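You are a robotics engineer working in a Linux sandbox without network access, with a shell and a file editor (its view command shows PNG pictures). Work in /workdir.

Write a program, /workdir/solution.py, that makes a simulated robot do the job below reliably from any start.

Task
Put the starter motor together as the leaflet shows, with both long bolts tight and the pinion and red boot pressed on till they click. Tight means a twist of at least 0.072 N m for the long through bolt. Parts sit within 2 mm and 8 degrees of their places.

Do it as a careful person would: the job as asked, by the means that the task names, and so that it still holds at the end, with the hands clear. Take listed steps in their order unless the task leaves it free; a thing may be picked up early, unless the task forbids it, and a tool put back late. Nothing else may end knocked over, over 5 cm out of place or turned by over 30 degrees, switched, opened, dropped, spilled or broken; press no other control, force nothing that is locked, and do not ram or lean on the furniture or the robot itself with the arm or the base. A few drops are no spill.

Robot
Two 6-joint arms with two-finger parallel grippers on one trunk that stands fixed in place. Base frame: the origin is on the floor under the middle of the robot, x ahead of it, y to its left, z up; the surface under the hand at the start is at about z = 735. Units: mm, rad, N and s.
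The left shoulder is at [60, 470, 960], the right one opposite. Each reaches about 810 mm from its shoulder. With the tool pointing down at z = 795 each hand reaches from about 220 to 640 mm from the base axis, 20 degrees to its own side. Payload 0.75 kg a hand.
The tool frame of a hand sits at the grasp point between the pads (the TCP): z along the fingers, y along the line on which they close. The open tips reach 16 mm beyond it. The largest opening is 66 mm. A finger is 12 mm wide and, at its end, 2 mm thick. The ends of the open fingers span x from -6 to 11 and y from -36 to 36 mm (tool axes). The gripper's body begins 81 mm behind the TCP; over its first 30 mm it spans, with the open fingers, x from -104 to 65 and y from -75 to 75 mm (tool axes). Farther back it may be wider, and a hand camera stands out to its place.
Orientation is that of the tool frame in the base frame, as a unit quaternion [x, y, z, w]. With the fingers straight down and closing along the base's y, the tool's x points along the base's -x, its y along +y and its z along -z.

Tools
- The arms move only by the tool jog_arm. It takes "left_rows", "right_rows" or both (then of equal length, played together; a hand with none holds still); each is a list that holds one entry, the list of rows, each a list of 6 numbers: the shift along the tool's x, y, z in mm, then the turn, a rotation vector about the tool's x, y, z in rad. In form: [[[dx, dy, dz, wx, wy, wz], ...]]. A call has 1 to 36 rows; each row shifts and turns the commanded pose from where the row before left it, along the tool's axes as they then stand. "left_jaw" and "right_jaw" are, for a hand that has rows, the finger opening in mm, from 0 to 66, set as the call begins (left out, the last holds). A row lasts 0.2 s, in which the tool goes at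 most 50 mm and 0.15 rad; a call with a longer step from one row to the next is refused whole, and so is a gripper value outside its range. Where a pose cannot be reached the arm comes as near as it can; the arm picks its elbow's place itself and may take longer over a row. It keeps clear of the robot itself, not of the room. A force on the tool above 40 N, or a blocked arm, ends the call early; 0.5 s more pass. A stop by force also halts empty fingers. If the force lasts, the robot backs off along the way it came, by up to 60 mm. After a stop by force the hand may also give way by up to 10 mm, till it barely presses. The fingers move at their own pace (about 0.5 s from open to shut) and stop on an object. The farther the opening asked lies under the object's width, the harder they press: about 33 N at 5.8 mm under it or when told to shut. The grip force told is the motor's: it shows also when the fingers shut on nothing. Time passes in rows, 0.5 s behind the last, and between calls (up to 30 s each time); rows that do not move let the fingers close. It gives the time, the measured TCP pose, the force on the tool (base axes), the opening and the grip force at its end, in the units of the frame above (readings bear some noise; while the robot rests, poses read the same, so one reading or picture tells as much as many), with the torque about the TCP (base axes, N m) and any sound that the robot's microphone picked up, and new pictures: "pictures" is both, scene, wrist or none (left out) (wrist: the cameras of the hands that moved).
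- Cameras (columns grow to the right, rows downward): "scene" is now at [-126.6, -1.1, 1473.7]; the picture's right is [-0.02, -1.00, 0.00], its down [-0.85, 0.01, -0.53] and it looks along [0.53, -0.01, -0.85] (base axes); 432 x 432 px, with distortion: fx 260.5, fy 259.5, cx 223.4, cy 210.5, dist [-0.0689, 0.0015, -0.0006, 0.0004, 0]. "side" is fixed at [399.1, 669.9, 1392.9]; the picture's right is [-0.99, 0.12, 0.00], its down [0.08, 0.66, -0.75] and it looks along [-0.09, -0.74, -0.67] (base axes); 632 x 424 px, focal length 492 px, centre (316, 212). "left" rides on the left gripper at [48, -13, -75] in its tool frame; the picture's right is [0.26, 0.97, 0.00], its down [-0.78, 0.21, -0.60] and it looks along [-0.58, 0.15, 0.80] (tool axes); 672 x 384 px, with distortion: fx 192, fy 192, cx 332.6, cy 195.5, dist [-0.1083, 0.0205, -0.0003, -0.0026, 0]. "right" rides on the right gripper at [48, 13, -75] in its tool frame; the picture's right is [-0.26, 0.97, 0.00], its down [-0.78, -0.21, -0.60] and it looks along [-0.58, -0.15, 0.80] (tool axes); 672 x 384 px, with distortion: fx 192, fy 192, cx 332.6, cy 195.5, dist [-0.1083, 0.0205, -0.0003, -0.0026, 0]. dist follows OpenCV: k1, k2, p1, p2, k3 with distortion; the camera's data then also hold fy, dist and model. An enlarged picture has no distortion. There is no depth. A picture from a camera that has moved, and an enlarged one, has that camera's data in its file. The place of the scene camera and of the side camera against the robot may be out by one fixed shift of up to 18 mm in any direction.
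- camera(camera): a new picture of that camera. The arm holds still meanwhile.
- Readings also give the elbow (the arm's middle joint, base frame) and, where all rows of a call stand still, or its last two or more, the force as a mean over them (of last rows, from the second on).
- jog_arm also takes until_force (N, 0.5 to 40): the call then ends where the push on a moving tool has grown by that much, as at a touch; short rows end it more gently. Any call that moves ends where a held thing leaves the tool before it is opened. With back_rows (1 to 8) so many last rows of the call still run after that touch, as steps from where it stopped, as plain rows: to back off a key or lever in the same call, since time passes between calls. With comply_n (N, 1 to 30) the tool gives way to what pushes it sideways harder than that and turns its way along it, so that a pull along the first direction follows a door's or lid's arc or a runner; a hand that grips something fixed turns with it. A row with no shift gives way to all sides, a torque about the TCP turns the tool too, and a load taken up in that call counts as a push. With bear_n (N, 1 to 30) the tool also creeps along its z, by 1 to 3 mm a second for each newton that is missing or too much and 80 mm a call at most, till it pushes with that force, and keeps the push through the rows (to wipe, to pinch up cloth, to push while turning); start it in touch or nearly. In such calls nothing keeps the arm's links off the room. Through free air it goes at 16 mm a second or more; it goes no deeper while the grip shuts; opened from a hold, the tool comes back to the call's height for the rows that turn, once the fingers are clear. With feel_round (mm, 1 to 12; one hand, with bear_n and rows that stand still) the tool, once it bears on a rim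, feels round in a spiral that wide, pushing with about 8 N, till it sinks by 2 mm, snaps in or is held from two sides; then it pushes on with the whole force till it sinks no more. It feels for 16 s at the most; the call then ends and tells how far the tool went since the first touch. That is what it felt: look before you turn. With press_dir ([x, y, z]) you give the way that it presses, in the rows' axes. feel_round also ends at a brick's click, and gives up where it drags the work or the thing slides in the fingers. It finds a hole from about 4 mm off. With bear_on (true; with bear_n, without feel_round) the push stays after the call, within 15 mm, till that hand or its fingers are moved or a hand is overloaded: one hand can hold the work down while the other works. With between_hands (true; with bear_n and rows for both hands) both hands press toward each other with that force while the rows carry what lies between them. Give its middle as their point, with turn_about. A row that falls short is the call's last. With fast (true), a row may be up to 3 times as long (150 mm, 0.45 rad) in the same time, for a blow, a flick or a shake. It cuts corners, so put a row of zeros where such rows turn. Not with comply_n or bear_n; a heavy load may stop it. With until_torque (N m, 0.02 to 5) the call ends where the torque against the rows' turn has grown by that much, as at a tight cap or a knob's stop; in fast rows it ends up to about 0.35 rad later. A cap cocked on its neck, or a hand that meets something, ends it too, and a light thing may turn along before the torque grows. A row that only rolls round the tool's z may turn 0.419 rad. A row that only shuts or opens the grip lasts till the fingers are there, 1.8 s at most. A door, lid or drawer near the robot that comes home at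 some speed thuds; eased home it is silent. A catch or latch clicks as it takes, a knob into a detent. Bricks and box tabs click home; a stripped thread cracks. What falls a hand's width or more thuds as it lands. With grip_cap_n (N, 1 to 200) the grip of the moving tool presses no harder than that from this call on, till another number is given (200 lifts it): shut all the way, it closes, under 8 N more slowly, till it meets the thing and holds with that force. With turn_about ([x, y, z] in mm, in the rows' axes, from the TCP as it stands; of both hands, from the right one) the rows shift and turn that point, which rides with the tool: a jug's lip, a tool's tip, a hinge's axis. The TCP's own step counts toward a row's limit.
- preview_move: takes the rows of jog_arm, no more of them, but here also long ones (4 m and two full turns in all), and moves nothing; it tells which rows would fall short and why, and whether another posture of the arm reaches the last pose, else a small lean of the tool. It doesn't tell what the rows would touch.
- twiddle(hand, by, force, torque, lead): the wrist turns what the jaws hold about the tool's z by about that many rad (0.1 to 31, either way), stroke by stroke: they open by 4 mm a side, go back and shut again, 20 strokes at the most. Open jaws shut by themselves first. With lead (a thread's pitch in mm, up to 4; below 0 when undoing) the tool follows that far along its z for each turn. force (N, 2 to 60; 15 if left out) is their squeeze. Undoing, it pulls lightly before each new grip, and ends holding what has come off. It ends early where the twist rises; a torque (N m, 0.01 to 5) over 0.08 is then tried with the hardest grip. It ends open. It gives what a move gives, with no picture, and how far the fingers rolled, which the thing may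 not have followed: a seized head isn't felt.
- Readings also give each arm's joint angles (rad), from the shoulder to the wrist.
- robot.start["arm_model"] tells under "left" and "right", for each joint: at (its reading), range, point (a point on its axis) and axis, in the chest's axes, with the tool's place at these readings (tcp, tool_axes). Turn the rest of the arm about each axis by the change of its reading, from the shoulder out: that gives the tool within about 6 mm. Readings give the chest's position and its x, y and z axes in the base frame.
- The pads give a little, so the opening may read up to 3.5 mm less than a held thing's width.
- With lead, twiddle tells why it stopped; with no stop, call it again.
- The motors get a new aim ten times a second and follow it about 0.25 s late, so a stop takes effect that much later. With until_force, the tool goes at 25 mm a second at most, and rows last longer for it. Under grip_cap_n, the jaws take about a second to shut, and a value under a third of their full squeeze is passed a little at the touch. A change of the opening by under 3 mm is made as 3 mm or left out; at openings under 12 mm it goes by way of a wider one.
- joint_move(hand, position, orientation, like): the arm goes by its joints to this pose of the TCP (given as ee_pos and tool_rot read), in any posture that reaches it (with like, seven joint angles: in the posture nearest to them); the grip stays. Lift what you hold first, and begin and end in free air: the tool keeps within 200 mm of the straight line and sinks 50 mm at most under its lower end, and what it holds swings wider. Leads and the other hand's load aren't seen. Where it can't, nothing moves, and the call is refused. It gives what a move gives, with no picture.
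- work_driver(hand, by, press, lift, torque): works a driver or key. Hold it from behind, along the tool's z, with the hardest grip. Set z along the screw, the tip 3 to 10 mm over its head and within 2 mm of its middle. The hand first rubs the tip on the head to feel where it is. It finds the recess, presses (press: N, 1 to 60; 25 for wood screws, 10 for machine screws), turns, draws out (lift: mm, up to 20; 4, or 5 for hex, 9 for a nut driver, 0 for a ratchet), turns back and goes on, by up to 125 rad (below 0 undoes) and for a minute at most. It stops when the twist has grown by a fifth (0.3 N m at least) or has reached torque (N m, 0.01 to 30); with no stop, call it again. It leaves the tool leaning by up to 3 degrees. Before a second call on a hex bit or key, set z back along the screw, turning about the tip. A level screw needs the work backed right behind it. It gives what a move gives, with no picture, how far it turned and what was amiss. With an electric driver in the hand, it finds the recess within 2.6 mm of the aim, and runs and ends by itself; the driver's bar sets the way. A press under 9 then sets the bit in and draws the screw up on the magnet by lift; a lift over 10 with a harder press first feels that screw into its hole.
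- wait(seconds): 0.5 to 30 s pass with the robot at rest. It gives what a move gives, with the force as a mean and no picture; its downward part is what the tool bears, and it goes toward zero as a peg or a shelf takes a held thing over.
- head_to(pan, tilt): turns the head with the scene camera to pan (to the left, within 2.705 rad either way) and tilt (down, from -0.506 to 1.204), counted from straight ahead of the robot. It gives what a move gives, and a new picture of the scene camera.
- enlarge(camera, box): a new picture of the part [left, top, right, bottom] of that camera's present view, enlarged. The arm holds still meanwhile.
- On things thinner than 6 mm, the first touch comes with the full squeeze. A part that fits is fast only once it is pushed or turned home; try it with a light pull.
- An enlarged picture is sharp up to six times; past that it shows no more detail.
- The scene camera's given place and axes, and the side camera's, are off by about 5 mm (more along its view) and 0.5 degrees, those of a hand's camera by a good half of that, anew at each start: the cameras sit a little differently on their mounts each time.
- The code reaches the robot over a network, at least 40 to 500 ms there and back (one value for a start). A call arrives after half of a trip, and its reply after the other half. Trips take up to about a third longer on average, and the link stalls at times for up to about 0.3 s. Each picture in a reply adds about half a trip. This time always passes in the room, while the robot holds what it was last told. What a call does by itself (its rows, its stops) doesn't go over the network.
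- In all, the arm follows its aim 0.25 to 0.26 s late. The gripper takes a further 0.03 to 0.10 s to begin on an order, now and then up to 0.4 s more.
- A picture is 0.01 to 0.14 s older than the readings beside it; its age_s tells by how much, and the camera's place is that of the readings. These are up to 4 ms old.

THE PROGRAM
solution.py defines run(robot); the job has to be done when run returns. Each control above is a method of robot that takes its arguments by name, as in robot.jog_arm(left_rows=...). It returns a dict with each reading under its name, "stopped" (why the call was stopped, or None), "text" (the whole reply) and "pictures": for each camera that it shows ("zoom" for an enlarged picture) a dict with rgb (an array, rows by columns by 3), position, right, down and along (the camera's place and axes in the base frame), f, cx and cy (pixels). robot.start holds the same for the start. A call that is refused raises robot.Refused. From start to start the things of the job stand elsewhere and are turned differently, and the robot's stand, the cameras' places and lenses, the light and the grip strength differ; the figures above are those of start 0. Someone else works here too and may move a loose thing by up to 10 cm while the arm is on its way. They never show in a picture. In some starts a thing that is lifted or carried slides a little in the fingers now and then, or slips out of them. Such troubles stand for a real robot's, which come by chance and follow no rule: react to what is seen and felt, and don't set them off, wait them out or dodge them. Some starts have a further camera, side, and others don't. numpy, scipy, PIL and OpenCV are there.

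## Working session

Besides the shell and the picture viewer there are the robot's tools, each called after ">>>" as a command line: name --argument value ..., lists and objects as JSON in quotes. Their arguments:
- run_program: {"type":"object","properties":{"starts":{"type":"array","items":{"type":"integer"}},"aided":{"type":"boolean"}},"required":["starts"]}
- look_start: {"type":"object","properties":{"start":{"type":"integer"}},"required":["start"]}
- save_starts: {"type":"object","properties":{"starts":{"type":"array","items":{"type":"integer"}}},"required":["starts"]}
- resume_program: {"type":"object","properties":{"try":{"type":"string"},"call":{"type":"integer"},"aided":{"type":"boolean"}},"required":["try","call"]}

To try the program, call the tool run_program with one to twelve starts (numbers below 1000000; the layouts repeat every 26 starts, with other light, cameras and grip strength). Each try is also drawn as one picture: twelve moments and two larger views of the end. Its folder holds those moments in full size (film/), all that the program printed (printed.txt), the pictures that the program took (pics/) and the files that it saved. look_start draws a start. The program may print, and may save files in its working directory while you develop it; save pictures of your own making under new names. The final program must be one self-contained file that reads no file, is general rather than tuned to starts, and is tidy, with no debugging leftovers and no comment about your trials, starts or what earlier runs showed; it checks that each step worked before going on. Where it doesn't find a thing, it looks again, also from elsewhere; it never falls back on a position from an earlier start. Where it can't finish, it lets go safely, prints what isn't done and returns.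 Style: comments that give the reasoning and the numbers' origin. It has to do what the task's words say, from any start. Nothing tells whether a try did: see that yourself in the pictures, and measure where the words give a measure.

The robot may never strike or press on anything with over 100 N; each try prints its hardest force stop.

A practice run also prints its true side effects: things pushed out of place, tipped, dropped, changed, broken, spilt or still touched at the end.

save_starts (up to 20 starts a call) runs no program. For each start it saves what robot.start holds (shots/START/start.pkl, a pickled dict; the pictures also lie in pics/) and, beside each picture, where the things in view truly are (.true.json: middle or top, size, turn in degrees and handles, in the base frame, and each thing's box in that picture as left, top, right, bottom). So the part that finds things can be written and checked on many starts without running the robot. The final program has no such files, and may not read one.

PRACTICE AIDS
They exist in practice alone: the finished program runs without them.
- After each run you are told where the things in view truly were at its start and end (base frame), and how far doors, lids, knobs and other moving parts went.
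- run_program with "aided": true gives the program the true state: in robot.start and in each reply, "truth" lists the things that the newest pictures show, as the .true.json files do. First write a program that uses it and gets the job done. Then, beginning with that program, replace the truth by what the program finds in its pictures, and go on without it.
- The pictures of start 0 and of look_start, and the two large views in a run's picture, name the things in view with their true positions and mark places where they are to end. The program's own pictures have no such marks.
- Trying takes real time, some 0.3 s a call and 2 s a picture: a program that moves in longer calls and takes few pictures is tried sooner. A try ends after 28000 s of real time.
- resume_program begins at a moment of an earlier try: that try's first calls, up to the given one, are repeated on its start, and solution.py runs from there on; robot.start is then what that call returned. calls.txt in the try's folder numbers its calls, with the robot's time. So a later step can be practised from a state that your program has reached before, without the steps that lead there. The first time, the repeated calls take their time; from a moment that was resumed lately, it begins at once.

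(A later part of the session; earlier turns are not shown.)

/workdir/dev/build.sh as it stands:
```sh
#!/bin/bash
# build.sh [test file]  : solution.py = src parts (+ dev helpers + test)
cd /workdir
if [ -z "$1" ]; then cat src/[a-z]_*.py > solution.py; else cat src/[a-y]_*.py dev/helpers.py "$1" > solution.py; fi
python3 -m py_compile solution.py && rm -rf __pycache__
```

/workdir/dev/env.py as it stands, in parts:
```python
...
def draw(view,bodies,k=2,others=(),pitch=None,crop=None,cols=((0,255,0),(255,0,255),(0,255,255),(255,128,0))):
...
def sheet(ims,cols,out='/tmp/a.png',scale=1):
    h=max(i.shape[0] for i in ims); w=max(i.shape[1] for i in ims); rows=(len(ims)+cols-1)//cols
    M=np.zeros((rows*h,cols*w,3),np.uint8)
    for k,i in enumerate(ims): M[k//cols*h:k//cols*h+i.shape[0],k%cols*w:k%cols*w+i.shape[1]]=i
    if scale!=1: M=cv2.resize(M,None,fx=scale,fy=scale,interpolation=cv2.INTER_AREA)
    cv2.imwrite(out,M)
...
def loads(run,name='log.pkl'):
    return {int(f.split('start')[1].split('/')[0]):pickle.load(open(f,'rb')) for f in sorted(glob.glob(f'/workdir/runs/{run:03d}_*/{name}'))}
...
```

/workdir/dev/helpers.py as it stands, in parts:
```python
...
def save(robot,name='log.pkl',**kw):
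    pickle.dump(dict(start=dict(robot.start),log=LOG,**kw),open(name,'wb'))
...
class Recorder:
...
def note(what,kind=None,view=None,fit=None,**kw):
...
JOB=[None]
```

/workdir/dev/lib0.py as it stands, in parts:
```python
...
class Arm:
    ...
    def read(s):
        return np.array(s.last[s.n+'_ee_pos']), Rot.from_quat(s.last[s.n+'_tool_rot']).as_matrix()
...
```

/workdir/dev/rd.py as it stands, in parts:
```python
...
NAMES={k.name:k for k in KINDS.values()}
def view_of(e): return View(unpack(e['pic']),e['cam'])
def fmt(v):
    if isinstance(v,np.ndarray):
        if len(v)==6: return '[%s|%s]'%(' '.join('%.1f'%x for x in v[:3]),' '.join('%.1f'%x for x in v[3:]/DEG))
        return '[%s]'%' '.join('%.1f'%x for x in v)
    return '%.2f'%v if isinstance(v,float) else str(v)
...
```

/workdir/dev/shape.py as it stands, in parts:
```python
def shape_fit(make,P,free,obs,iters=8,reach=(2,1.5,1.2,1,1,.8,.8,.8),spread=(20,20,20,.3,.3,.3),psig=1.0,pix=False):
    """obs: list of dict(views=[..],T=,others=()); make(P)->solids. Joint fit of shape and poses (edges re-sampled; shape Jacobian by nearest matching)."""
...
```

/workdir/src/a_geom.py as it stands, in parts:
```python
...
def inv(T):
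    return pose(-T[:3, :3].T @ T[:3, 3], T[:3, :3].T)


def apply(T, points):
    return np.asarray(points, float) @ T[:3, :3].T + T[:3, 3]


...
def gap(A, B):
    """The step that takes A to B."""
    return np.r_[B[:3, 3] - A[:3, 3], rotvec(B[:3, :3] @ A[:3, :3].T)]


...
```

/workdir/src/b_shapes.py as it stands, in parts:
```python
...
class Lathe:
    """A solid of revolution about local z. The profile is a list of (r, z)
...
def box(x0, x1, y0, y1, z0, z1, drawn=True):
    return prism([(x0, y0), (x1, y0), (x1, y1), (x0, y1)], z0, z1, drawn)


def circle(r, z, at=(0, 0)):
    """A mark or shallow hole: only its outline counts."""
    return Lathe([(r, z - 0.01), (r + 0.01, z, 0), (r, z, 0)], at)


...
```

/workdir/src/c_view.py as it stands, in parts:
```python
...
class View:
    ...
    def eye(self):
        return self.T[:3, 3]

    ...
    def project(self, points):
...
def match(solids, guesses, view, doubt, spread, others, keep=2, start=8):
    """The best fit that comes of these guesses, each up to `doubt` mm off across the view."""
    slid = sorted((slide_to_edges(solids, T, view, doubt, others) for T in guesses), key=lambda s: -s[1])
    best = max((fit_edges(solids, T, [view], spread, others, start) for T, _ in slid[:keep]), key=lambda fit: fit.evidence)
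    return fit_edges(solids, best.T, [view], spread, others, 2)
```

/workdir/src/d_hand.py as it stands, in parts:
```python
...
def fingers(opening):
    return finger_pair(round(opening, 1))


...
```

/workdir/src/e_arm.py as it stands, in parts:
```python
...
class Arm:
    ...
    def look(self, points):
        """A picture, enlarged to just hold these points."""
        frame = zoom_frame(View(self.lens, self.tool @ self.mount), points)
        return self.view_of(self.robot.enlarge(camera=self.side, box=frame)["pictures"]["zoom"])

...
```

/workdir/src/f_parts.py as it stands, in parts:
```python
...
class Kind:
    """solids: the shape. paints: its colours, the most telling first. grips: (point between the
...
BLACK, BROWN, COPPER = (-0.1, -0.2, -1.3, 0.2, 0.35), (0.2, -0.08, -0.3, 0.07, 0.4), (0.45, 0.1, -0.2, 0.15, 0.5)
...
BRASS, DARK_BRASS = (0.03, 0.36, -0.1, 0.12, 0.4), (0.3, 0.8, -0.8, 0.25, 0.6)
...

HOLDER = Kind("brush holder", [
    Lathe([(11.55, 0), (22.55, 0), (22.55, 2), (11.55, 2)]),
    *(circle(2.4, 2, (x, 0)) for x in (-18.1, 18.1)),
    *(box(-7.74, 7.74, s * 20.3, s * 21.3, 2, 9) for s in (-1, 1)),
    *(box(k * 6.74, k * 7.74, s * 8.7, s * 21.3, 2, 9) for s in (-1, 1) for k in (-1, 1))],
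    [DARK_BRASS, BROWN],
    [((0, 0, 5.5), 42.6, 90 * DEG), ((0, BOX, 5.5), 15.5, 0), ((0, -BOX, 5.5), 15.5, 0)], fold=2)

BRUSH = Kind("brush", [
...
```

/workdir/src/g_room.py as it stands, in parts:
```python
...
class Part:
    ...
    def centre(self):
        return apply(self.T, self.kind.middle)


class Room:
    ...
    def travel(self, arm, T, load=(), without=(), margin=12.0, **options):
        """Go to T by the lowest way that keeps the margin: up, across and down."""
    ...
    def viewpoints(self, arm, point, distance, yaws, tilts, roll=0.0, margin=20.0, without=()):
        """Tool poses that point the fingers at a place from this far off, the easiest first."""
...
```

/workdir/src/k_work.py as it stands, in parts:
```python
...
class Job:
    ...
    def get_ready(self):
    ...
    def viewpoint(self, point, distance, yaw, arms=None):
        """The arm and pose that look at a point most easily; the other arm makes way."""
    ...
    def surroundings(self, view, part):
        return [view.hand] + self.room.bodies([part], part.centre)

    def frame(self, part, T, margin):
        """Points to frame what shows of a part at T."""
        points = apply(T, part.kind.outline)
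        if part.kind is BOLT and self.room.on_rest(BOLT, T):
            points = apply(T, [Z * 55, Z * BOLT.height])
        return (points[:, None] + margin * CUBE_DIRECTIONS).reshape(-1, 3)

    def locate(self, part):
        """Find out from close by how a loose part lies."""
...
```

View /tmp/a.png

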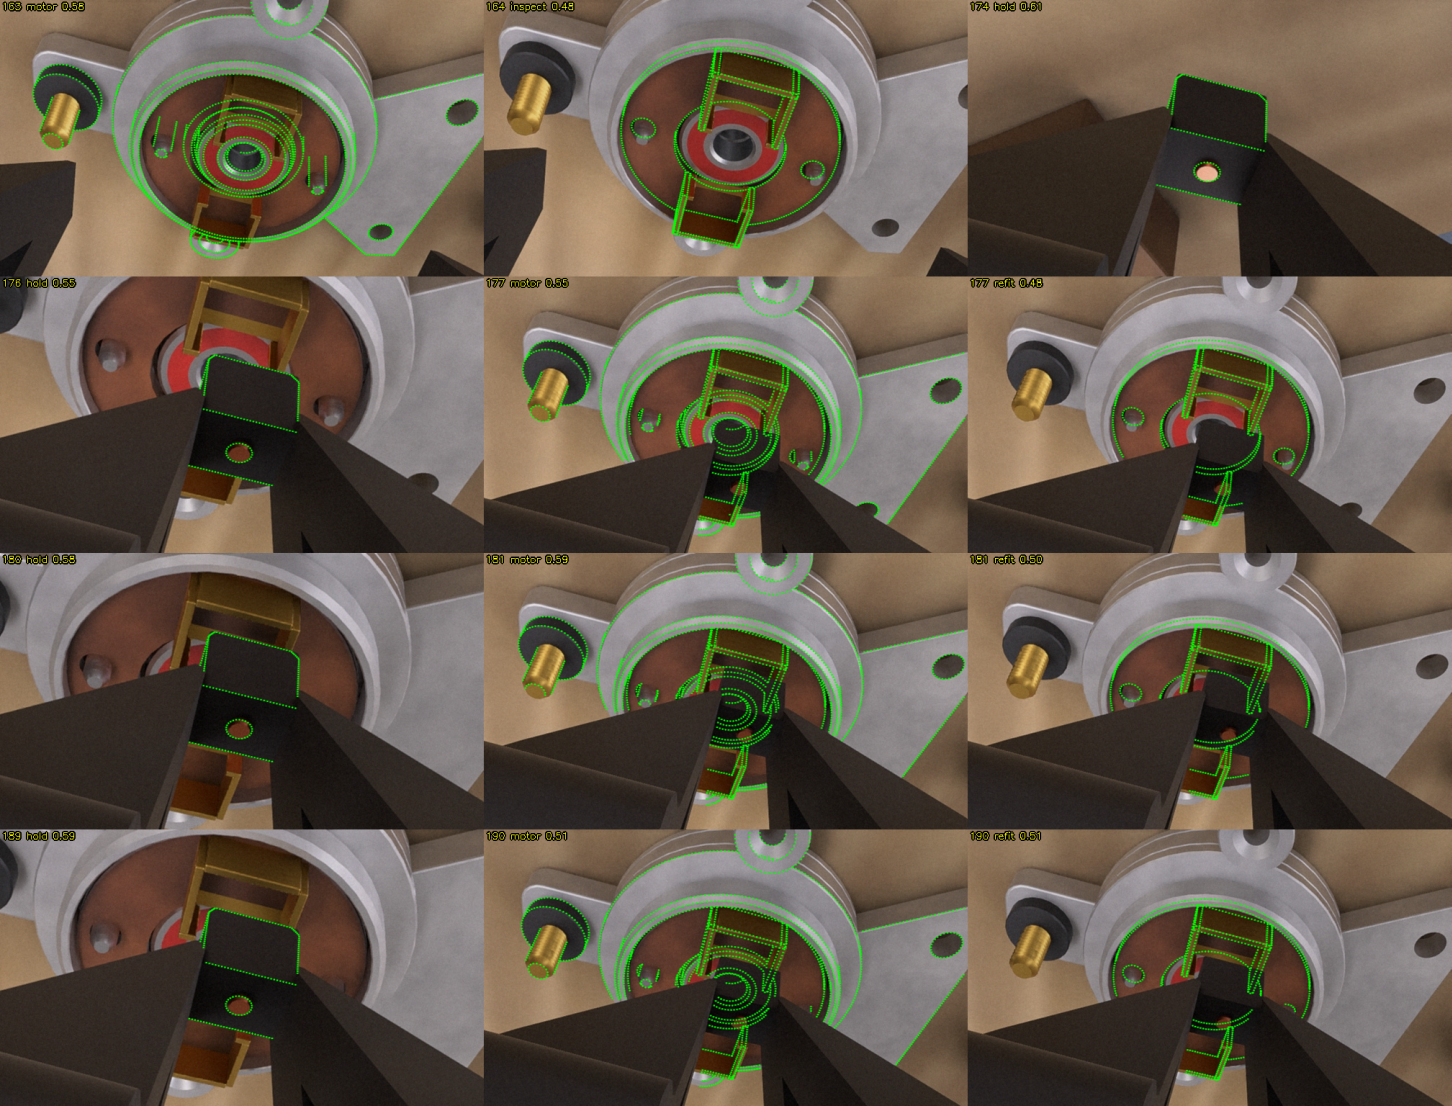

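```bash
cd /workdir && rm -f /tmp/a.png && cat > /tmp/v.py <<'E'
exec(open('/workdir/dev/rd.py').read().split("if __name__")[0])
D=loads(20)
ims=[]
for s,n in ((4,164),(2,124),(4,121),(2,96)):
    e=[e for e in D[s]['log'] if e['tag']=='note' and e['n']==n and 'pic' in e][-1]
    v=view_of(e); c=v.project(apply(e['T'],[0,0,5]))
    im=cv2.resize(v.rgb[...,::-1],None,fx=2,fy=2,interpolation=cv2.INTER_CUBIC)
    im=np.clip((im/255.)**.7*255,0,255).astype(np.uint8)
    ims.append(cv2.getRectSubPix(im,(700,620),tuple(map(float,c*2))))
sheet(ims,2)
E
python3 /tmp/v.py
```

```text
(no output)
```

View /tmp/a.png

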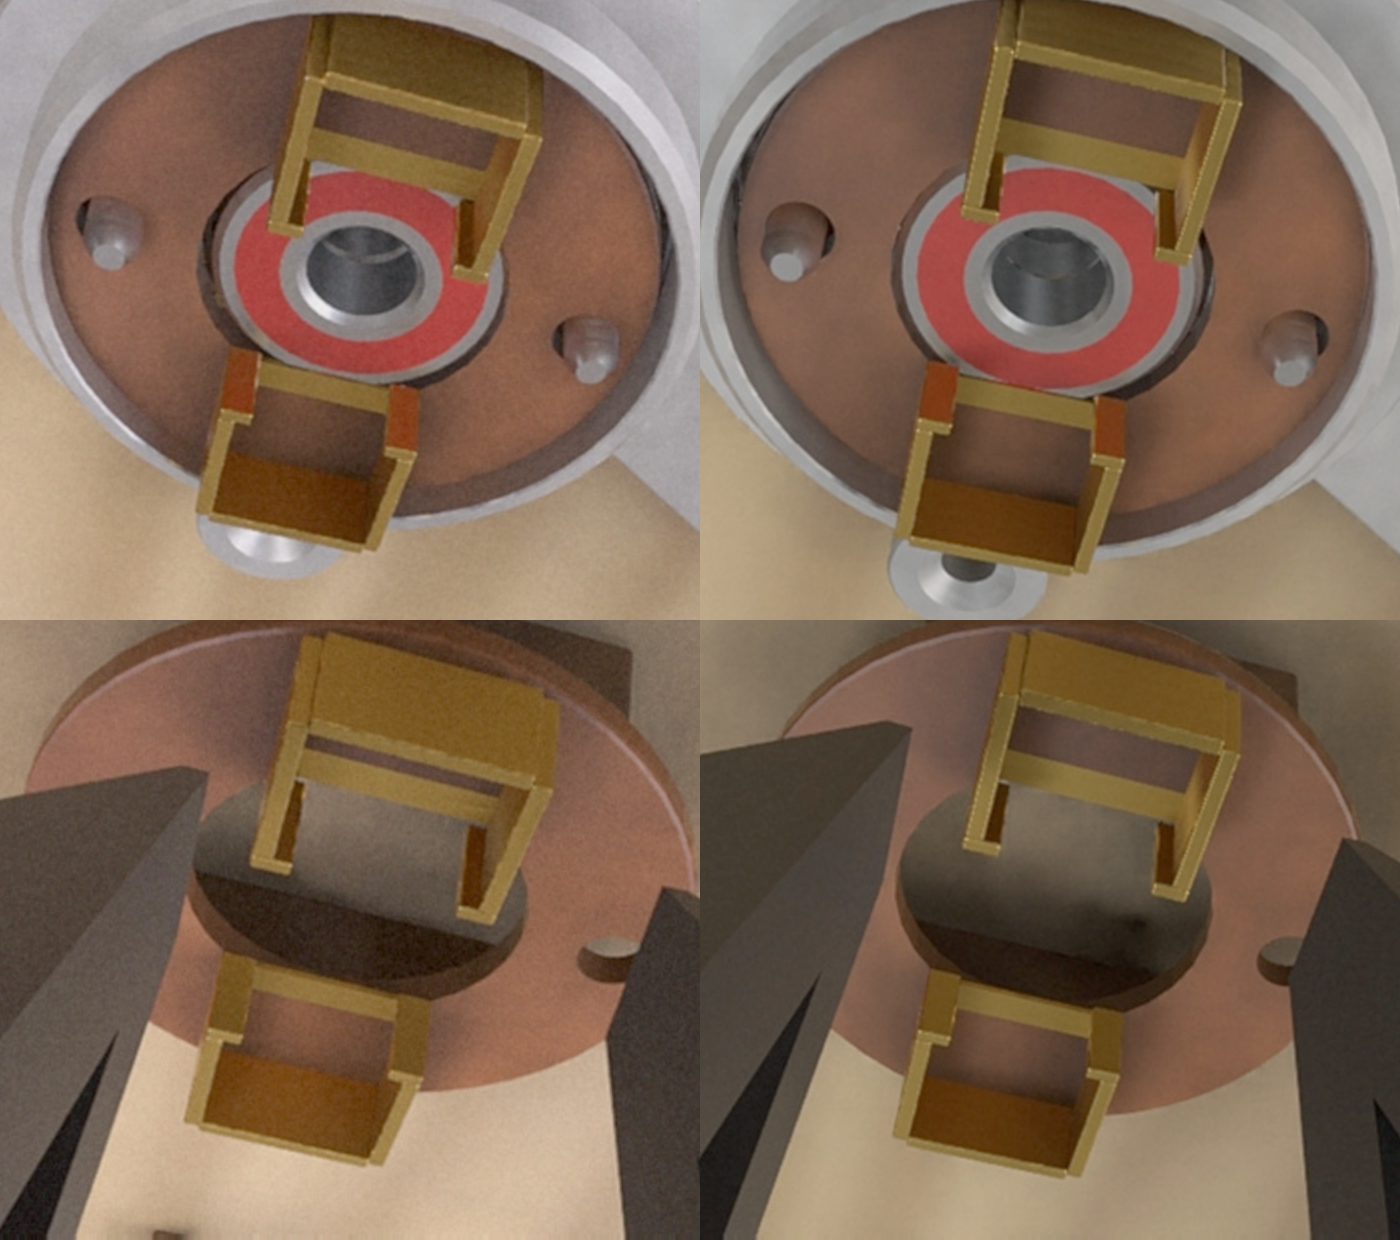

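```bash
cd /workdir && cat dev/shape.py
```

```text
def shape_fit(make,P,free,obs,iters=8,reach=(2,1.5,1.2,1,1,.8,.8,.8),spread=(20,20,20,.3,.3,.3),psig=1.0,pix=False):
    """obs: list of dict(views=[..],T=,others=()); make(P)->solids. Joint fit of shape and poses (edges re-sampled; shape Jacobian by nearest matching)."""
    from scipy.spatial import cKDTree
    P=dict(P); P0=dict(P); n=len(free)
    for it in range(iters):
        rc=reach[min(it,len(reach)-1)]
        per=make.__code__.co_argcount>1
        if not per: S=make(P); Sd=[make({**P,k:P[k]+0.003}) for k in free]
        Hs=np.eye(n)/psig**2; gs=np.array([P0[k]-P[k] for k in free])/psig**2; back=[]; sh=[]
        for o in obs:
            T=o['T']; sp=o.get('spread',spread); H=np.diag(1/np.square(sp)); g=H@gap(T,o.get('anchor',T)); B=np.zeros((6,n))
            for v in o['views']:
                pitch=3/v.scale(T[:3,3])
                if per: S=make(P,v); Sd=[make({**P,k:P[k]+0.003},v) for k in free]
                p,t=visible_edges(S,T,v,pitch,o.get('others',()))
                if len(p)<8: continue
                px,nm=edge_pixels(v,T,p,t); d,w=nearest_edges(v,px,nm,rc,1.0); sh.append(w.mean()); w=w/2.25
                J=pixel_jacobian(v,apply(T,p),nm,T[:3,3]); eye=apply(inv(T),v.eye)
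                K=np.zeros((len(p),n))
                for j,s in enumerate(Sd):
                    q,tq=map(np.vstack,zip(*(x.edges(eye,pitch) for x in s)))
                    dd,ii=cKDTree(np.c_[q,tq*.5]).query(np.c_[p,t*.5])
                    K[:,j]=np.where(dd<0.02,((v.project(apply(T,q[ii]))-px)*nm).sum(1)/0.003,0)
                H+=J.T@(J*w[:,None]); g+=J.T@(w*d); B+=J.T@(K*w[:,None]); Hs+=K.T@(K*w[:,None]); gs+=K.T@(w*d)
            Hi=np.linalg.inv(H); Hs-=B.T@Hi@B; gs-=B.T@Hi@g; back.append((Hi,g,B))
        ds=np.linalg.solve(Hs,gs)
        for k,x in zip(free,ds): P[k]+=x
        for o,(Hi,g,B) in zip(obs,back): o['T']=nudge(o['T'],Hi@(g-B@ds))
    sd=np.sqrt(np.diag(np.linalg.inv(Hs)))
    print('share %.3f'%np.mean(sh),', '.join('%s=%.2f(%.2f)'%(k,P[k],s) for k,s in zip(free,sd)))
    return P
def rz_map(obs,at=(0,0),rr=(0,32),zz=(-2,26),res=0.1,solids=None):
    r=np.arange(*rr,res); z=np.arange(*zz,res); R,Zz=np.meshgrid(r,z); acc=np.zeros(R.shape); cnt=0
    for o in obs:
        for v in o['views']:
            for a in np.arange(0,6.28,0.21):
                p=np.stack([R*np.cos(a)+at[0],R*np.sin(a)+at[1],Zz],-1); w=apply(o['T'],p)
                px=v.project(w); t=o['T'][:3,:3]@[-np.sin(a),np.cos(a),0]
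                m=w.mean((0,1)); run=unit(v.project(m+0.05*t)-v.project(m)); nm=np.tile([-run[1],run[0]],(len(z),1))
                acc+=saturate(v.strength(px,nm,0.7)*0.6); cnt+=1
    im=acc/cnt; im=(im/im.max())**1.5
    k=int(round(25*res*(32/(rr[1]-rr[0]))**.5)) or 1
    im=cv2.cvtColor(cv2.resize((im*255).astype(np.uint8)[::-1],None,fx=k,fy=k,interpolation=cv2.INTER_CUBIC),cv2.COLOR_GRAY2BGR)
    for x in range(int(rr[0]),int(rr[1]),2):
        u=int(((x-rr[0])/res+.5)*k); cv2.line(im,(u,0),(u,6),(0,255,255)); cv2.putText(im,str(x),(u-6,18),0,0.35,(0,255,255))
        for y in range(int(zz[0]),int(zz[1]),2): im[min(im.shape[0]-1,int((len(z)-.5-(y-zz[0])/res)*k)),u]=(0,0,255)
    for y in range(int(zz[0]),int(zz[1]),2):
        u=int((len(z)-.5-(y-zz[0])/res)*k); cv2.line(im,(0,u),(6,u),(0,255,255)); cv2.putText(im,str(y),(8,u+4),0,0.35,(0,255,255))
    return im
```

```bash
cd /workdir && rm -f /tmp/a.png && cat > /tmp/v.py <<'E'
exec(open('/workdir/dev/rd.py').read().split("if __name__")[0]); exec(open('/workdir/dev/shape.py').read())
D=loads(20)
def make(P):
    g=lambda k:P[k]
    S=[Lathe([(g('ri'),0),(g('R'),0),(g('R'),g('t')),(g('ri'),g('t'))]),*(circle(g('rh'),g('t'),(x*g('xh'),0)) for x in(-1,1))]
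    for s in(-1,1):
        S.append(box(-g('xi'),g('xi'),s*g('yb'),s*g('yB'),g('t'),g('H')))
        S.append(box(-g('xi'),g('xi'),s*g('yf'),s*g('ys'),g('t')-1,g('t')+g('ds')))
        for k in(-1,1):
            S.append(box(k*g('xi'),k*g('xo'),s*g('yF'),s*g('yW'),g('t'),g('H')))
            S.append(box(k*g('xl'),k*g('xo'),s*g('yF'),s*g('yl'),g('t'),g('H')))
    return S
P=dict(ri=11.55,R=22.55,t=2,rh=2.4,xh=18.1,xi=6.74,xo=7.74,yb=20.3,yB=21.3,yW=21,H=9.5,yf=9.2,ys=12,ds=.05,yF=8.7,xl=5.4,yl=9.5)
obs=[]
for s in(2,4):
    for e in D[s]['log']:
        if e['tag']=='note' and 'pic' in e and e['kind']=='brush holder':
            v=view_of(e); hand=(fingers(2*(abs(e['hand'][0,1])-1.65+1.77)),e['tool'])
            oth=[hand]+[(NAMES[n].solids,T) for n,T in e['world'] if n in('end bracket',)]
            if e['held'] and e['held'][0]!='brush holder': oth.append((NAMES[e['held'][0]].solids,e['held'][1]))
            if e['what']=='refit' and e['n']>182: continue
            obs.append(dict(views=[v],T=e['T'],others=oth,e=e,s=s))
print(len(obs))
P=shape_fit(make,P,[k for k in P if k not in('R','ds')],obs,iters=10,reach=(4,3,2,2,1.5,1.2,1,1,.8,.8))
for o in obs:
    e=o['e']; B=[T for n,T in e['world'] if n=='end bracket'][0]
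    print(o['s'],e['n'],e['what'],fmt(gap(np.eye(4),inv(B)@o['T'])) if e['what'] in('inspect','refit') else o['T'][2,3].round(2))
ims=[draw(o['views'][0],[(make(P),o['T'])],2,others=o['others'],crop=(700,620)) for o in obs if (o['s'],o['e']['n']) in((4,164),(2,124),(4,121),(2,94))]
sheet(ims,2)
E
python3 /tmp/v.py
```

```text
22
share 0.537 ri=11.55(0.01), t=2.19(0.01), rh=2.39(0.03), xh=18.18(0.04), xi=6.44(0.01), xo=7.68(0.01), yb=20.28(0.01), yB=21.43(0.01), yW=20.75(0.02), H=9.16(0.01), yf=9.68(0.01), ys=12.22(0.01), yF=8.62(0.01), xl=5.29(0.01), yl=8.62(0.01)
2 94 locate 750.65
2 96 pregrasp 751.26
2 104 hold 768.8
2 106 hold 778.82
2 110 hold 766.99
2 124 inspect [0.5 -0.1 11.8|0.1 -0.0 -180.0]
2 138 refit [0.4 0.6 11.5|-1.5 0.6 -179.8]
2 142 refit [0.4 0.6 11.3|-0.5 0.6 179.5]
2 152 refit [0.5 0.7 11.3|-1.2 -0.5 179.9]
2 161 refit [0.5 0.4 11.5|-1.2 0.2 179.9]
2 170 refit [0.7 0.3 11.7|1.8 0.2 -179.2]
2 179 refit [0.7 0.4 11.5|1.5 0.2 -179.3]
4 119 locate 751.71
4 121 pregrasp 752.48
4 128 hold 770.94
4 130 hold 776.66
4 134 hold 764.98
4 142 hold 769.77
4 151 hold 767.83
4 164 inspect [-0.3 -1.2 11.6|0.0 0.0 -0.2]
4 177 refit [-0.3 -1.1 11.6|-0.1 0.0 -0.1]
4 181 refit [-0.2 -1.1 11.6|-0.1 -0.5 -0.1]
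```

View /tmp/a.png

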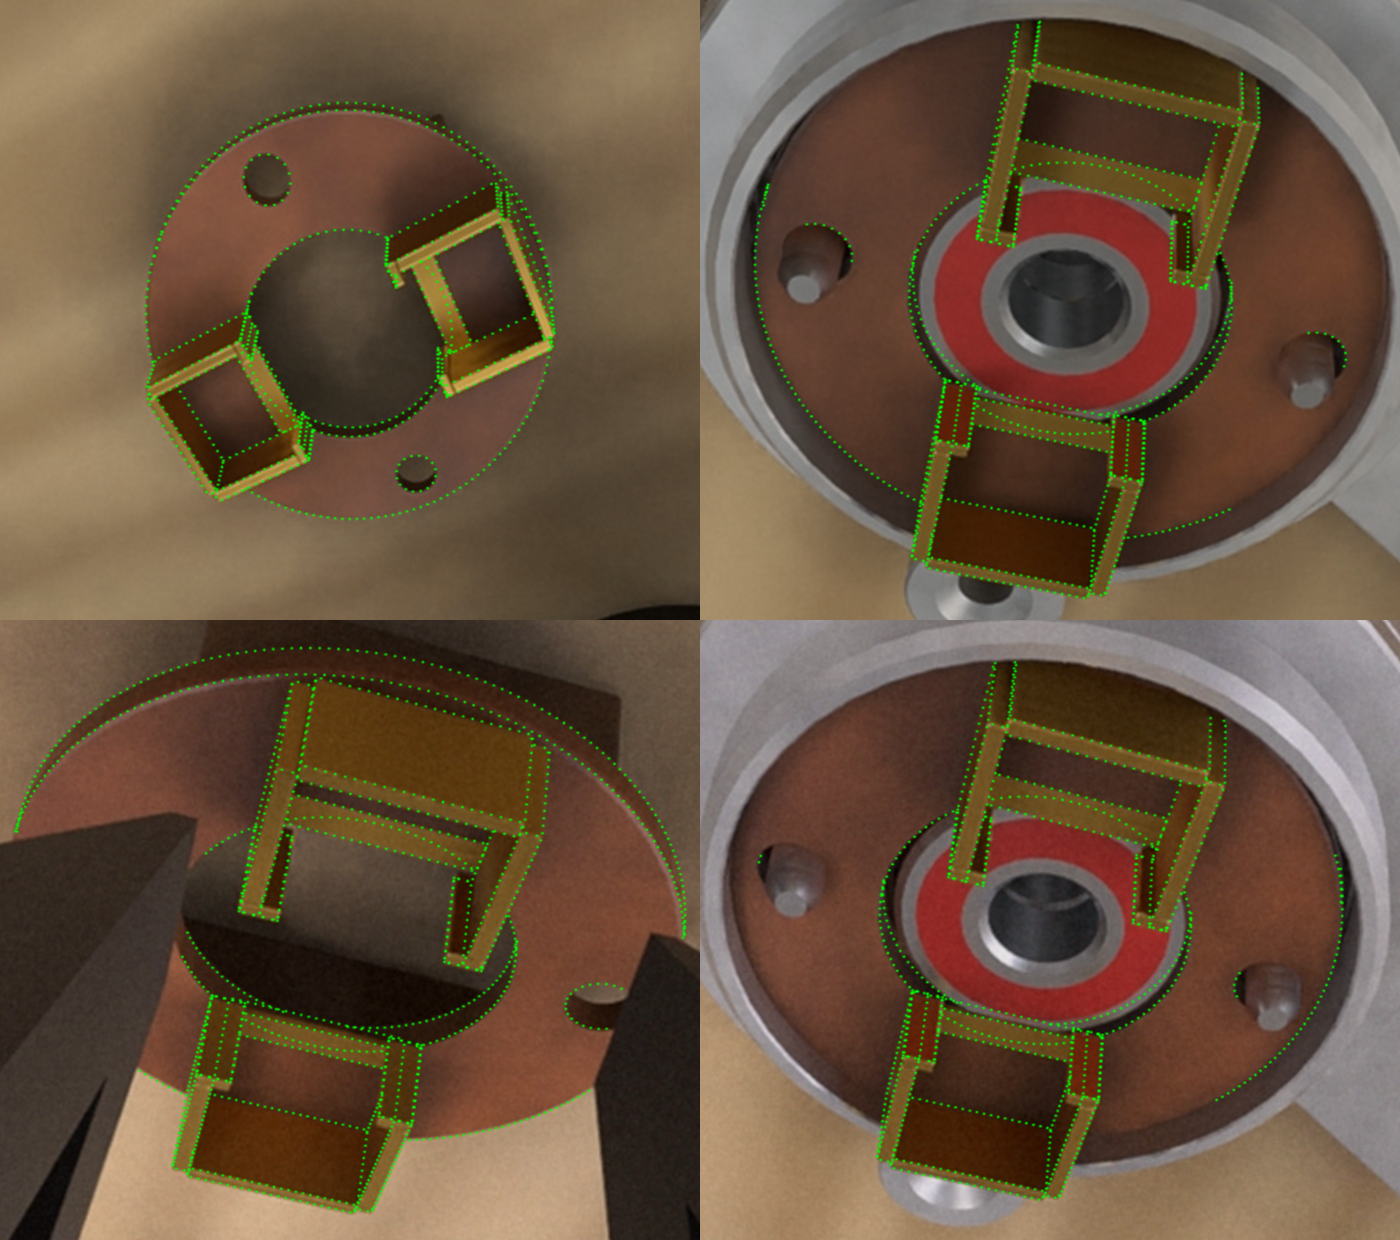

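```bash
cd /workdir && python3 - <<'E'
import re
s=open('src/f_parts.py').read()
a=s.index('HOLDER = Kind('); b=s.index('    [DARK_BRASS, BROWN],')
s=s[:a]+'''HOLDER = Kind("brush holder", [
    Lathe([(11.55, 0), (22.55, 0), (22.55, 2.2), (11.55, 2.2)]),
    *(circle(2.4, 2.2, (x, 0)) for x in (-18.18, 18.18)),
    # Each box has a back, a sill, two sides and two lips.
    *(box(-6.44, 6.44, s * y0, s * y1, z0, z1) for s in (-1, 1) for y0, y1, z0, z1 in ((20.28, 21.43, 2.2, 9.16), (9.68, 12.22, 2, 2.25))),
    *(box(k * x0, k * 7.68, s * y0, s * y1, 2.2, 9.16) for s in (-1, 1) for k in (-1, 1)
      for x0, y0, y1 in ((6.44, 9.4, 20.75), (5.29, 8.62, 9.4)))],
'''+s[b:]
open('src/f_parts.py','w').write(s)
E
cat > dev/t8.py <<'E'
def run(robot):
    robot=Recorder(robot); job=JOB[0]=Job(robot)
    job.get_ready()
    parts=sorted(job.room.parts,key=lambda p:0 if p.T is None else p.centre[1])
    for part in parts:
        try:
            if part is not job.bracket: job.locate(part)
            top=np.r_[part.centre[:2],apply(part.T,part.kind.outline)[:,2].max()]
            arm,_=job.viewpoint(top,22,0)
            for yaw in (-70,0,70):
                spots=list(itertools.islice(job.room.viewpoints(arm,top,16,[yaw,yaw*.7,yaw*.4],[12,6,18,24,30,36,42],margin=12),1))
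                if not spots: continue
                job.room.travel(arm,spots[0][1],jaw=66,margin=10)
                view=arm.look(job.frame(part,part.T,6))
                fit=match(part.kind.solids,[part.T],view,5,[3,3,3,.01,.01,.05],job.surroundings(view,part),start=5.5)
                note('view',part.kind,view,fit,idx=job.room.parts.index(part),arm=arm.side)
        except Exception as e: print(part.kind.name,traceback.format_exc()[-300:])
    save(robot); print('cpu %.0f'%time.process_time())
E
dev/build.sh dev/t8.py
```

```text
(no output)
```

>>> run_program --starts '[1,3,5,8,9,13]'

```text
start 1: the program ran to its end; ended at 538 s after 187 calls; force stops 0; side effects: none; picture: runs/021_start1/film.png
truly, at the start (base frame, mm): starter end bracket middle [362.0, -130.0, 756.0], turned -90.0 degrees; ball bearing middle [305.0, -30.0, 756.0], turned -90.0 degrees; brown brush holder middle [305.0, 45.0, 758.0], turned -90.0 degrees; carbon brush middle [440.0, -104.0, 751.0], turned 103.0 degrees; carbon brush middle [348.0, 59.0, 751.0], turned -168.0 degrees; starter armature middle [453.0, 163.0, 795.0], turned 9.0 degrees; red seal ring middle [305.0, 125.0, 754.0], turned -90.0 degrees; black magnet housing middle [434.0, 62.0, 773.0], turned 50.0 degrees; brass shim middle [305.0, -225.0, 754.0], turned -90.0 degrees; starter nose cover middle [334.0, -319.0, 756.0], turned 142.0 degrees; long through bolt middle [435.0, -335.0, 782.0], turned -90.0 degrees; long through bolt middle [435.0, -385.0, 782.0], turned -90.0 degrees; steel pinion middle [414.0, -205.0, 751.0], turned -99.0 degrees; red terminal boot middle [454.0, -285.0, 752.0], turned 146.0 degrees; starter parts board middle [335.0, -130.0, 765.0], turned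 -90.0 degrees; starter leaflet middle [643.0, -96.0, 868.0], turned -97.0 degrees
truly, at the end (base frame, mm): starter end bracket middle [362.0, -130.0, 756.0], turned -90.0 degrees; ball bearing middle [305.0, -30.0, 756.0], turned -90.0 degrees; brown brush holder middle [305.0, 45.0, 758.0], turned -90.0 degrees; carbon brush middle [440.0, -104.0, 751.0], turned 103.0 degrees; carbon brush middle [348.0, 59.0, 751.0], turned -168.0 degrees; starter armature middle [453.0, 163.0, 795.0], turned 9.0 degrees; red seal ring middle [305.0, 125.0, 754.0], turned -90.0 degrees; black magnet housing middle [434.0, 62.0, 773.0], turned 50.0 degrees; brass shim middle [305.0, -225.0, 754.0], turned -90.0 degrees; starter nose cover middle [360.0, -240.0, 756.0], turned 141.0 degrees; long through bolt middle [435.0, -335.0, 782.0], turned -90.0 degrees; long through bolt middle [435.0, -385.0, 782.0], turned -90.0 degrees; steel pinion middle [414.0, -205.0, 751.0], turned -99.0 degrees; red terminal boot middle [453.0, -284.0, 752.0], turned 137.0 degrees; orange work shirt middle [539.0, 395.0, 781.0], its own corners (two of the hem, then the upper outer ends) [[499.0, 435.0, 737.0], [433.0, 360.0, 737.0], [555.0, 335.0, 736.0], [463.0, 501.0, 736.0]], the middle of its top edge [540.0, 397.0, 737.0], 12% lying open; yellow patch lead middle [464.0, -615.0, 737.0]
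cpu 76

start 3: the program ran to its end; ended at 402 s after 161 calls; force stops 0; side effects: none; picture: runs/021_start3/film.png
truly, at the start (base frame, mm): starter end bracket middle [363.0, -87.0, 756.0], turned -87.0 degrees; ball bearing middle [300.0, 10.0, 756.0], turned -87.0 degrees; brown brush holder middle [297.0, 85.0, 758.0], turned -87.0 degrees; carbon brush middle [423.0, -254.0, 751.0], turned -121.0 degrees; carbon brush middle [477.0, 228.0, 741.0], turned -155.0 degrees; starter armature middle [298.0, 248.0, 785.0], turned -62.0 degrees; red seal ring middle [292.0, 164.0, 754.0], turned -87.0 degrees; black magnet housing middle [367.0, 166.0, 773.0], turned -179.0 degrees; brass shim middle [311.0, -185.0, 754.0], turned -87.0 degrees; starter nose cover middle [324.0, -259.0, 756.0], turned -87.0 degrees; long through bolt middle [446.0, -288.0, 782.0], turned -87.0 degrees; long through bolt middle [449.0, -338.0, 782.0], turned -87.0 degrees; steel pinion middle [454.0, -147.0, 751.0], turned -36.0 degrees; red terminal boot middle [287.0, -121.0, 752.0], turned 0.0 degrees; starter parts board middle [336.0, -89.0, 765.0], turned -87.0 degrees; starter leaflet middle [643.0, -86.0, 868.0], turned -80.0 degrees
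truly, at the end (base frame, mm): starter end bracket middle [363.0, -87.0, 756.0], turned -87.0 degrees; ball bearing middle [300.0, 10.0, 756.0], turned -87.0 degrees; brown brush holder middle [297.0, 85.0, 758.0], turned -87.0 degrees; carbon brush middle [423.0, -254.0, 751.0], turned -121.0 degrees; carbon brush middle [477.0, 228.0, 741.0], turned -155.0 degrees; starter armature middle [298.0, 248.0, 785.0], turned -62.0 degrees; red seal ring middle [292.0, 164.0, 754.0], turned -87.0 degrees; black magnet housing middle [367.0, 166.0, 773.0], turned -179.0 degrees; brass shim middle [311.0, -185.0, 754.0], turned -87.0 degrees; starter nose cover middle [324.0, -259.0, 756.0], turned -87.0 degrees; long through bolt middle [446.0, -288.0, 782.0], turned -87.0 degrees; long through bolt middle [449.0, -338.0, 782.0], turned -87.0 degrees; steel pinion middle [454.0, -147.0, 751.0], turned -36.0 degrees; red terminal boot middle [287.0, -121.0, 752.0], turned 0.0 degrees; yellow patch lead middle [464.0, -565.0, 737.0]; orange work shirt middle [539.0, 445.0, 781.0], its own corners (two of the hem, then the upper outer ends) [[499.0, 485.0, 737.0], [433.0, 411.0, 737.0], [555.0, 385.0, 736.0], [463.0, 552.0, 736.0]], the middle of its top edge [540.0, 447.0, 737.0], 12% lying open
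cpu 45

start 5: the program ran to its end; ended at 402 s after 161 calls; force stops 0; side effects: none; picture: runs/021_start5/film.png
truly, at the start (base frame, mm): starter end bracket middle [412.0, -130.0, 756.0], turned -90.0 degrees; ball bearing middle [355.0, -30.0, 756.0], turned -90.0 degrees; brown brush holder middle [355.0, 45.0, 758.0], turned -90.0 degrees; carbon brush middle [427.0, -208.0, 751.0], turned 75.0 degrees; carbon brush middle [449.0, 87.0, 751.0], turned 150.0 degrees; starter armature middle [425.0, 19.0, 795.0], turned 61.0 degrees; red seal ring middle [355.0, 125.0, 754.0], turned -90.0 degrees; black magnet housing middle [334.0, 203.0, 763.0], turned 122.0 degrees; brass shim middle [355.0, -225.0, 754.0], turned -90.0 degrees; starter nose cover middle [382.0, -318.0, 756.0], turned 88.0 degrees; long through bolt middle [485.0, -335.0, 782.0], turned -90.0 degrees; long through bolt middle [485.0, -385.0, 782.0], turned -90.0 degrees; steel pinion middle [505.0, -175.0, 751.0], turned -45.0 degrees; red terminal boot middle [441.0, -300.0, 753.0], turned 158.0 degrees; green cross screwdriver middle [280.0, -280.0, 760.0], turned -90.0 degrees; starter parts board middle [385.0, -130.0, 765.0], turned -90.0 degrees
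truly, at the end (base frame, mm): starter end bracket middle [412.0, -130.0, 756.0], turned -90.0 degrees; ball bearing middle [355.0, -30.0, 756.0], turned -90.0 degrees; brown brush holder middle [355.0, 45.0, 758.0], turned -90.0 degrees; carbon brush middle [427.0, -208.0, 751.0], turned 75.0 degrees; carbon brush middle [449.0, 87.0, 751.0], turned 150.0 degrees; starter armature middle [425.0, 19.0, 795.0], turned 61.0 degrees; red seal ring middle [355.0, 125.0, 754.0], turned -90.0 degrees; black magnet housing middle [334.0, 203.0, 763.0], turned 122.0 degrees; brass shim middle [355.0, -225.0, 754.0], turned -90.0 degrees; starter nose cover middle [382.0, -318.0, 756.0], turned 88.0 degrees; long through bolt middle [485.0, -335.0, 782.0], turned -90.0 degrees; long through bolt middle [485.0, -385.0, 782.0], turned -90.0 degrees; steel pinion middle [505.0, -175.0, 751.0], turned -45.0 degrees; red terminal boot middle [441.0, -300.0, 753.0], turned 158.0 degrees; green cross screwdriver middle [280.0, -280.0, 760.0], turned -90.0 degrees; orange work shirt middle [589.0, 395.0, 781.0], its own corners (two of the hem, then the upper outer ends) [[549.0, 435.0, 737.0], [483.0, 360.0, 737.0], [605.0, 335.0, 736.0], [513.0, 501.0, 736.0]], the middle of its top edge [590.0, 397.0, 737.0], 12% lying open
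cpu 44

start 8: the program ran to its end; ended at 410 s after 179 calls; force stops 0; side effects: none; picture: runs/021_start8/film.png
truly, at the start (base frame, mm): starter end bracket middle [443.0, 16.0, 756.0], turned -89.0 degrees; ball bearing middle [385.0, 115.0, 756.0], turned -89.0 degrees; brown brush holder middle [384.0, 190.0, 758.0], turned -89.0 degrees; carbon brush middle [591.0, -50.0, 741.0], turned 66.0 degrees; carbon brush middle [572.0, 283.0, 740.0], turned -13.0 degrees; starter armature middle [510.0, 210.0, 762.0], turned 176.0 degrees; red seal ring middle [382.0, 270.0, 754.0], turned -89.0 degrees; black magnet housing middle [421.0, 366.0, 763.0], turned -45.0 degrees; brass shim middle [388.0, -80.0, 754.0], turned -89.0 degrees; starter nose cover middle [399.0, -155.0, 756.0], turned -89.0 degrees; long through bolt middle [520.0, -188.0, 782.0], turned -89.0 degrees; long through bolt middle [521.0, -238.0, 782.0], turned -89.0 degrees; steel pinion middle [498.0, -54.0, 751.0], turned 176.0 degrees; red terminal boot middle [577.0, 9.0, 742.0], turned -6.0 degrees; green cross screwdriver middle [314.0, -136.0, 760.0], turned -89.0 degrees; starter parts board middle [416.0, 16.0, 765.0], turned -89.0 degrees
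truly, at the end (base frame, mm): starter end bracket middle [443.0, 16.0, 756.0], turned -89.0 degrees; ball bearing middle [385.0, 115.0, 756.0], turned -89.0 degrees; brown brush holder middle [384.0, 190.0, 758.0], turned -89.0 degrees; carbon brush middle [591.0, -50.0, 741.0], turned 66.0 degrees; carbon brush middle [603.0, 341.0, 740.0], turned -14.0 degrees; starter armature middle [510.0, 210.0, 762.0], turned 176.0 degrees; red seal ring middle [382.0, 270.0, 754.0], turned -89.0 degrees; black magnet housing middle [421.0, 366.0, 763.0], turned -45.0 degrees; brass shim middle [388.0, -80.0, 754.0], turned -89.0 degrees; starter nose cover middle [399.0, -155.0, 756.0], turned -89.0 degrees; long through bolt middle [520.0, -188.0, 782.0], turned -89.0 degrees; long through bolt middle [521.0, -238.0, 782.0], turned -89.0 degrees; steel pinion middle [498.0, -54.0, 751.0], turned 176.0 degrees; red terminal boot middle [577.0, 9.0, 742.0], turned -6.0 degrees; orange work shirt middle [639.0, 545.0, 781.0], its own corners (two of the hem, then the upper outer ends) [[599.0, 585.0, 737.0], [533.0, 511.0, 737.0], [655.0, 485.0, 736.0], [563.0, 652.0, 736.0]], the middle of its top edge [640.0, 547.0, 737.0], 12% lying open; yellow patch lead middle [564.0, -465.0, 737.0]
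cpu 59

start 9: the program ran to its end; ended at 456 s after 186 calls; force stops 0; side effects: none; picture: runs/021_start9/film.png
truly, at the start (base frame, mm): starter end bracket middle [412.0, 20.0, 756.0], turned -90.0 degrees; ball bearing middle [355.0, 120.0, 756.0], turned -90.0 degrees; brown brush holder middle [355.0, 195.0, 758.0], turned -90.0 degrees; carbon brush middle [548.0, 82.0, 741.0], turned -4.0 degrees; starter armature middle [422.0, 328.0, 785.0], turned -131.0 degrees; red seal ring middle [355.0, 275.0, 754.0], turned -90.0 degrees; black magnet housing middle [543.0, 143.0, 770.0], turned -80.0 degrees; brass shim middle [355.0, -75.0, 754.0], turned -90.0 degrees; starter nose cover middle [365.0, -150.0, 756.0], turned -90.0 degrees; long through bolt middle [485.0, -185.0, 782.0], turned -90.0 degrees; long through bolt middle [485.0, -235.0, 782.0], turned -90.0 degrees; steel pinion middle [538.0, -30.0, 747.0], turned 117.0 degrees; red terminal boot middle [336.0, -4.0, 752.0], turned 61.0 degrees; green cross screwdriver middle [280.0, -130.0, 760.0], turned -90.0 degrees; starter parts board middle [385.0, 20.0, 765.0], turned -90.0 degrees
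truly, at the end (base frame, mm): starter end bracket middle [412.0, 20.0, 756.0], turned -90.0 degrees; ball bearing middle [355.0, 120.0, 756.0], turned -90.0 degrees; brown brush holder middle [355.0, 195.0, 758.0], turned -90.0 degrees; carbon brush middle [548.0, 82.0, 741.0], turned -4.0 degrees; starter armature middle [422.0, 328.0, 785.0], turned -131.0 degrees; red seal ring middle [355.0, 275.0, 754.0], turned -90.0 degrees; black magnet housing middle [543.0, 143.0, 770.0], turned -80.0 degrees; brass shim middle [355.0, -75.0, 754.0], turned -90.0 degrees; starter nose cover middle [365.0, -150.0, 756.0], turned -90.0 degrees; long through bolt middle [485.0, -185.0, 782.0], turned -90.0 degrees; long through bolt middle [485.0, -235.0, 782.0], turned -90.0 degrees; steel pinion middle [538.0, -30.0, 747.0], turned 117.0 degrees; red terminal boot middle [336.0, -4.0, 752.0], turned 61.0 degrees; orange work shirt middle [589.0, 545.0, 781.0], its own corners (two of the hem, then the upper outer ends) [[549.0, 585.0, 737.0], [483.0, 511.0, 737.0], [605.0, 485.0, 736.0], [513.0, 652.0, 736.0]], the middle of its top edge [590.0, 547.0, 737.0], 12% lying open; yellow patch lead middle [514.0, -465.0, 737.0]; red patch lead middle [514.0, -595.0, 737.0]
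cpu 77

start 13: the program ran to its end; ended at 420 s after 173 calls; force stops 0; side effects: none; picture: runs/021_start13/film.png
truly, at the start (base frame, mm): starter end bracket middle [467.0, -124.0, 756.0], turned -89.0 degrees; ball bearing middle [408.0, -25.0, 756.0], turned -89.0 degrees; brown brush holder middle [406.0, 50.0, 758.0], turned -89.0 degrees; carbon brush middle [395.0, -128.0, 751.0], turned 43.0 degrees; carbon brush middle [580.0, 86.0, 751.0], turned 64.0 degrees; starter armature middle [542.0, -3.0, 799.0], turned -89.0 degrees; red seal ring middle [405.0, 130.0, 754.0], turned -89.0 degrees; black magnet housing middle [480.0, 88.0, 773.0], turned 5.0 degrees; brass shim middle [411.0, -220.0, 754.0], turned -89.0 degrees; starter nose cover middle [439.0, -313.0, 756.0], turned 11.0 degrees; long through bolt middle [543.0, -328.0, 782.0], turned -89.0 degrees; long through bolt middle [544.0, -378.0, 782.0], turned -89.0 degrees; steel pinion middle [504.0, -194.0, 751.0], turned -21.0 degrees; red terminal boot middle [569.0, -283.0, 752.0], turned -138.0 degrees; green cross screwdriver middle [337.0, -277.0, 760.0], turned -89.0 degrees; starter parts board middle [440.0, -125.0, 765.0], turned -89.0 degrees
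truly, at the end (base frame, mm): starter end bracket middle [467.0, -124.0, 756.0], turned -89.0 degrees; ball bearing middle [408.0, -25.0, 756.0], turned -89.0 degrees; brown brush holder middle [406.0, 50.0, 758.0], turned -89.0 degrees; carbon brush middle [395.0, -128.0, 751.0], turned 43.0 degrees; carbon brush middle [580.0, 86.0, 751.0], turned 64.0 degrees; starter armature middle [542.0, -3.0, 799.0], turned -89.0 degrees; red seal ring middle [405.0, 130.0, 754.0], turned -89.0 degrees; black magnet housing middle [480.0, 88.0, 773.0], turned 5.0 degrees; brass shim middle [411.0, -220.0, 754.0], turned -89.0 degrees; starter nose cover middle [439.0, -313.0, 756.0], turned 11.0 degrees; long through bolt middle [543.0, -328.0, 782.0], turned -89.0 degrees; long through bolt middle [544.0, -378.0, 782.0], turned -89.0 degrees; steel pinion middle [504.0, -194.0, 751.0], turned -21.0 degrees; red terminal boot middle [569.0, -283.0, 752.0], turned -138.0 degrees; starter parts board middle [440.0, -125.0, 765.0], turned -89.0 degrees; green cross screwdriver middle [337.0, -277.0, 760.0], turned -89.0 degrees
cpu 58
```

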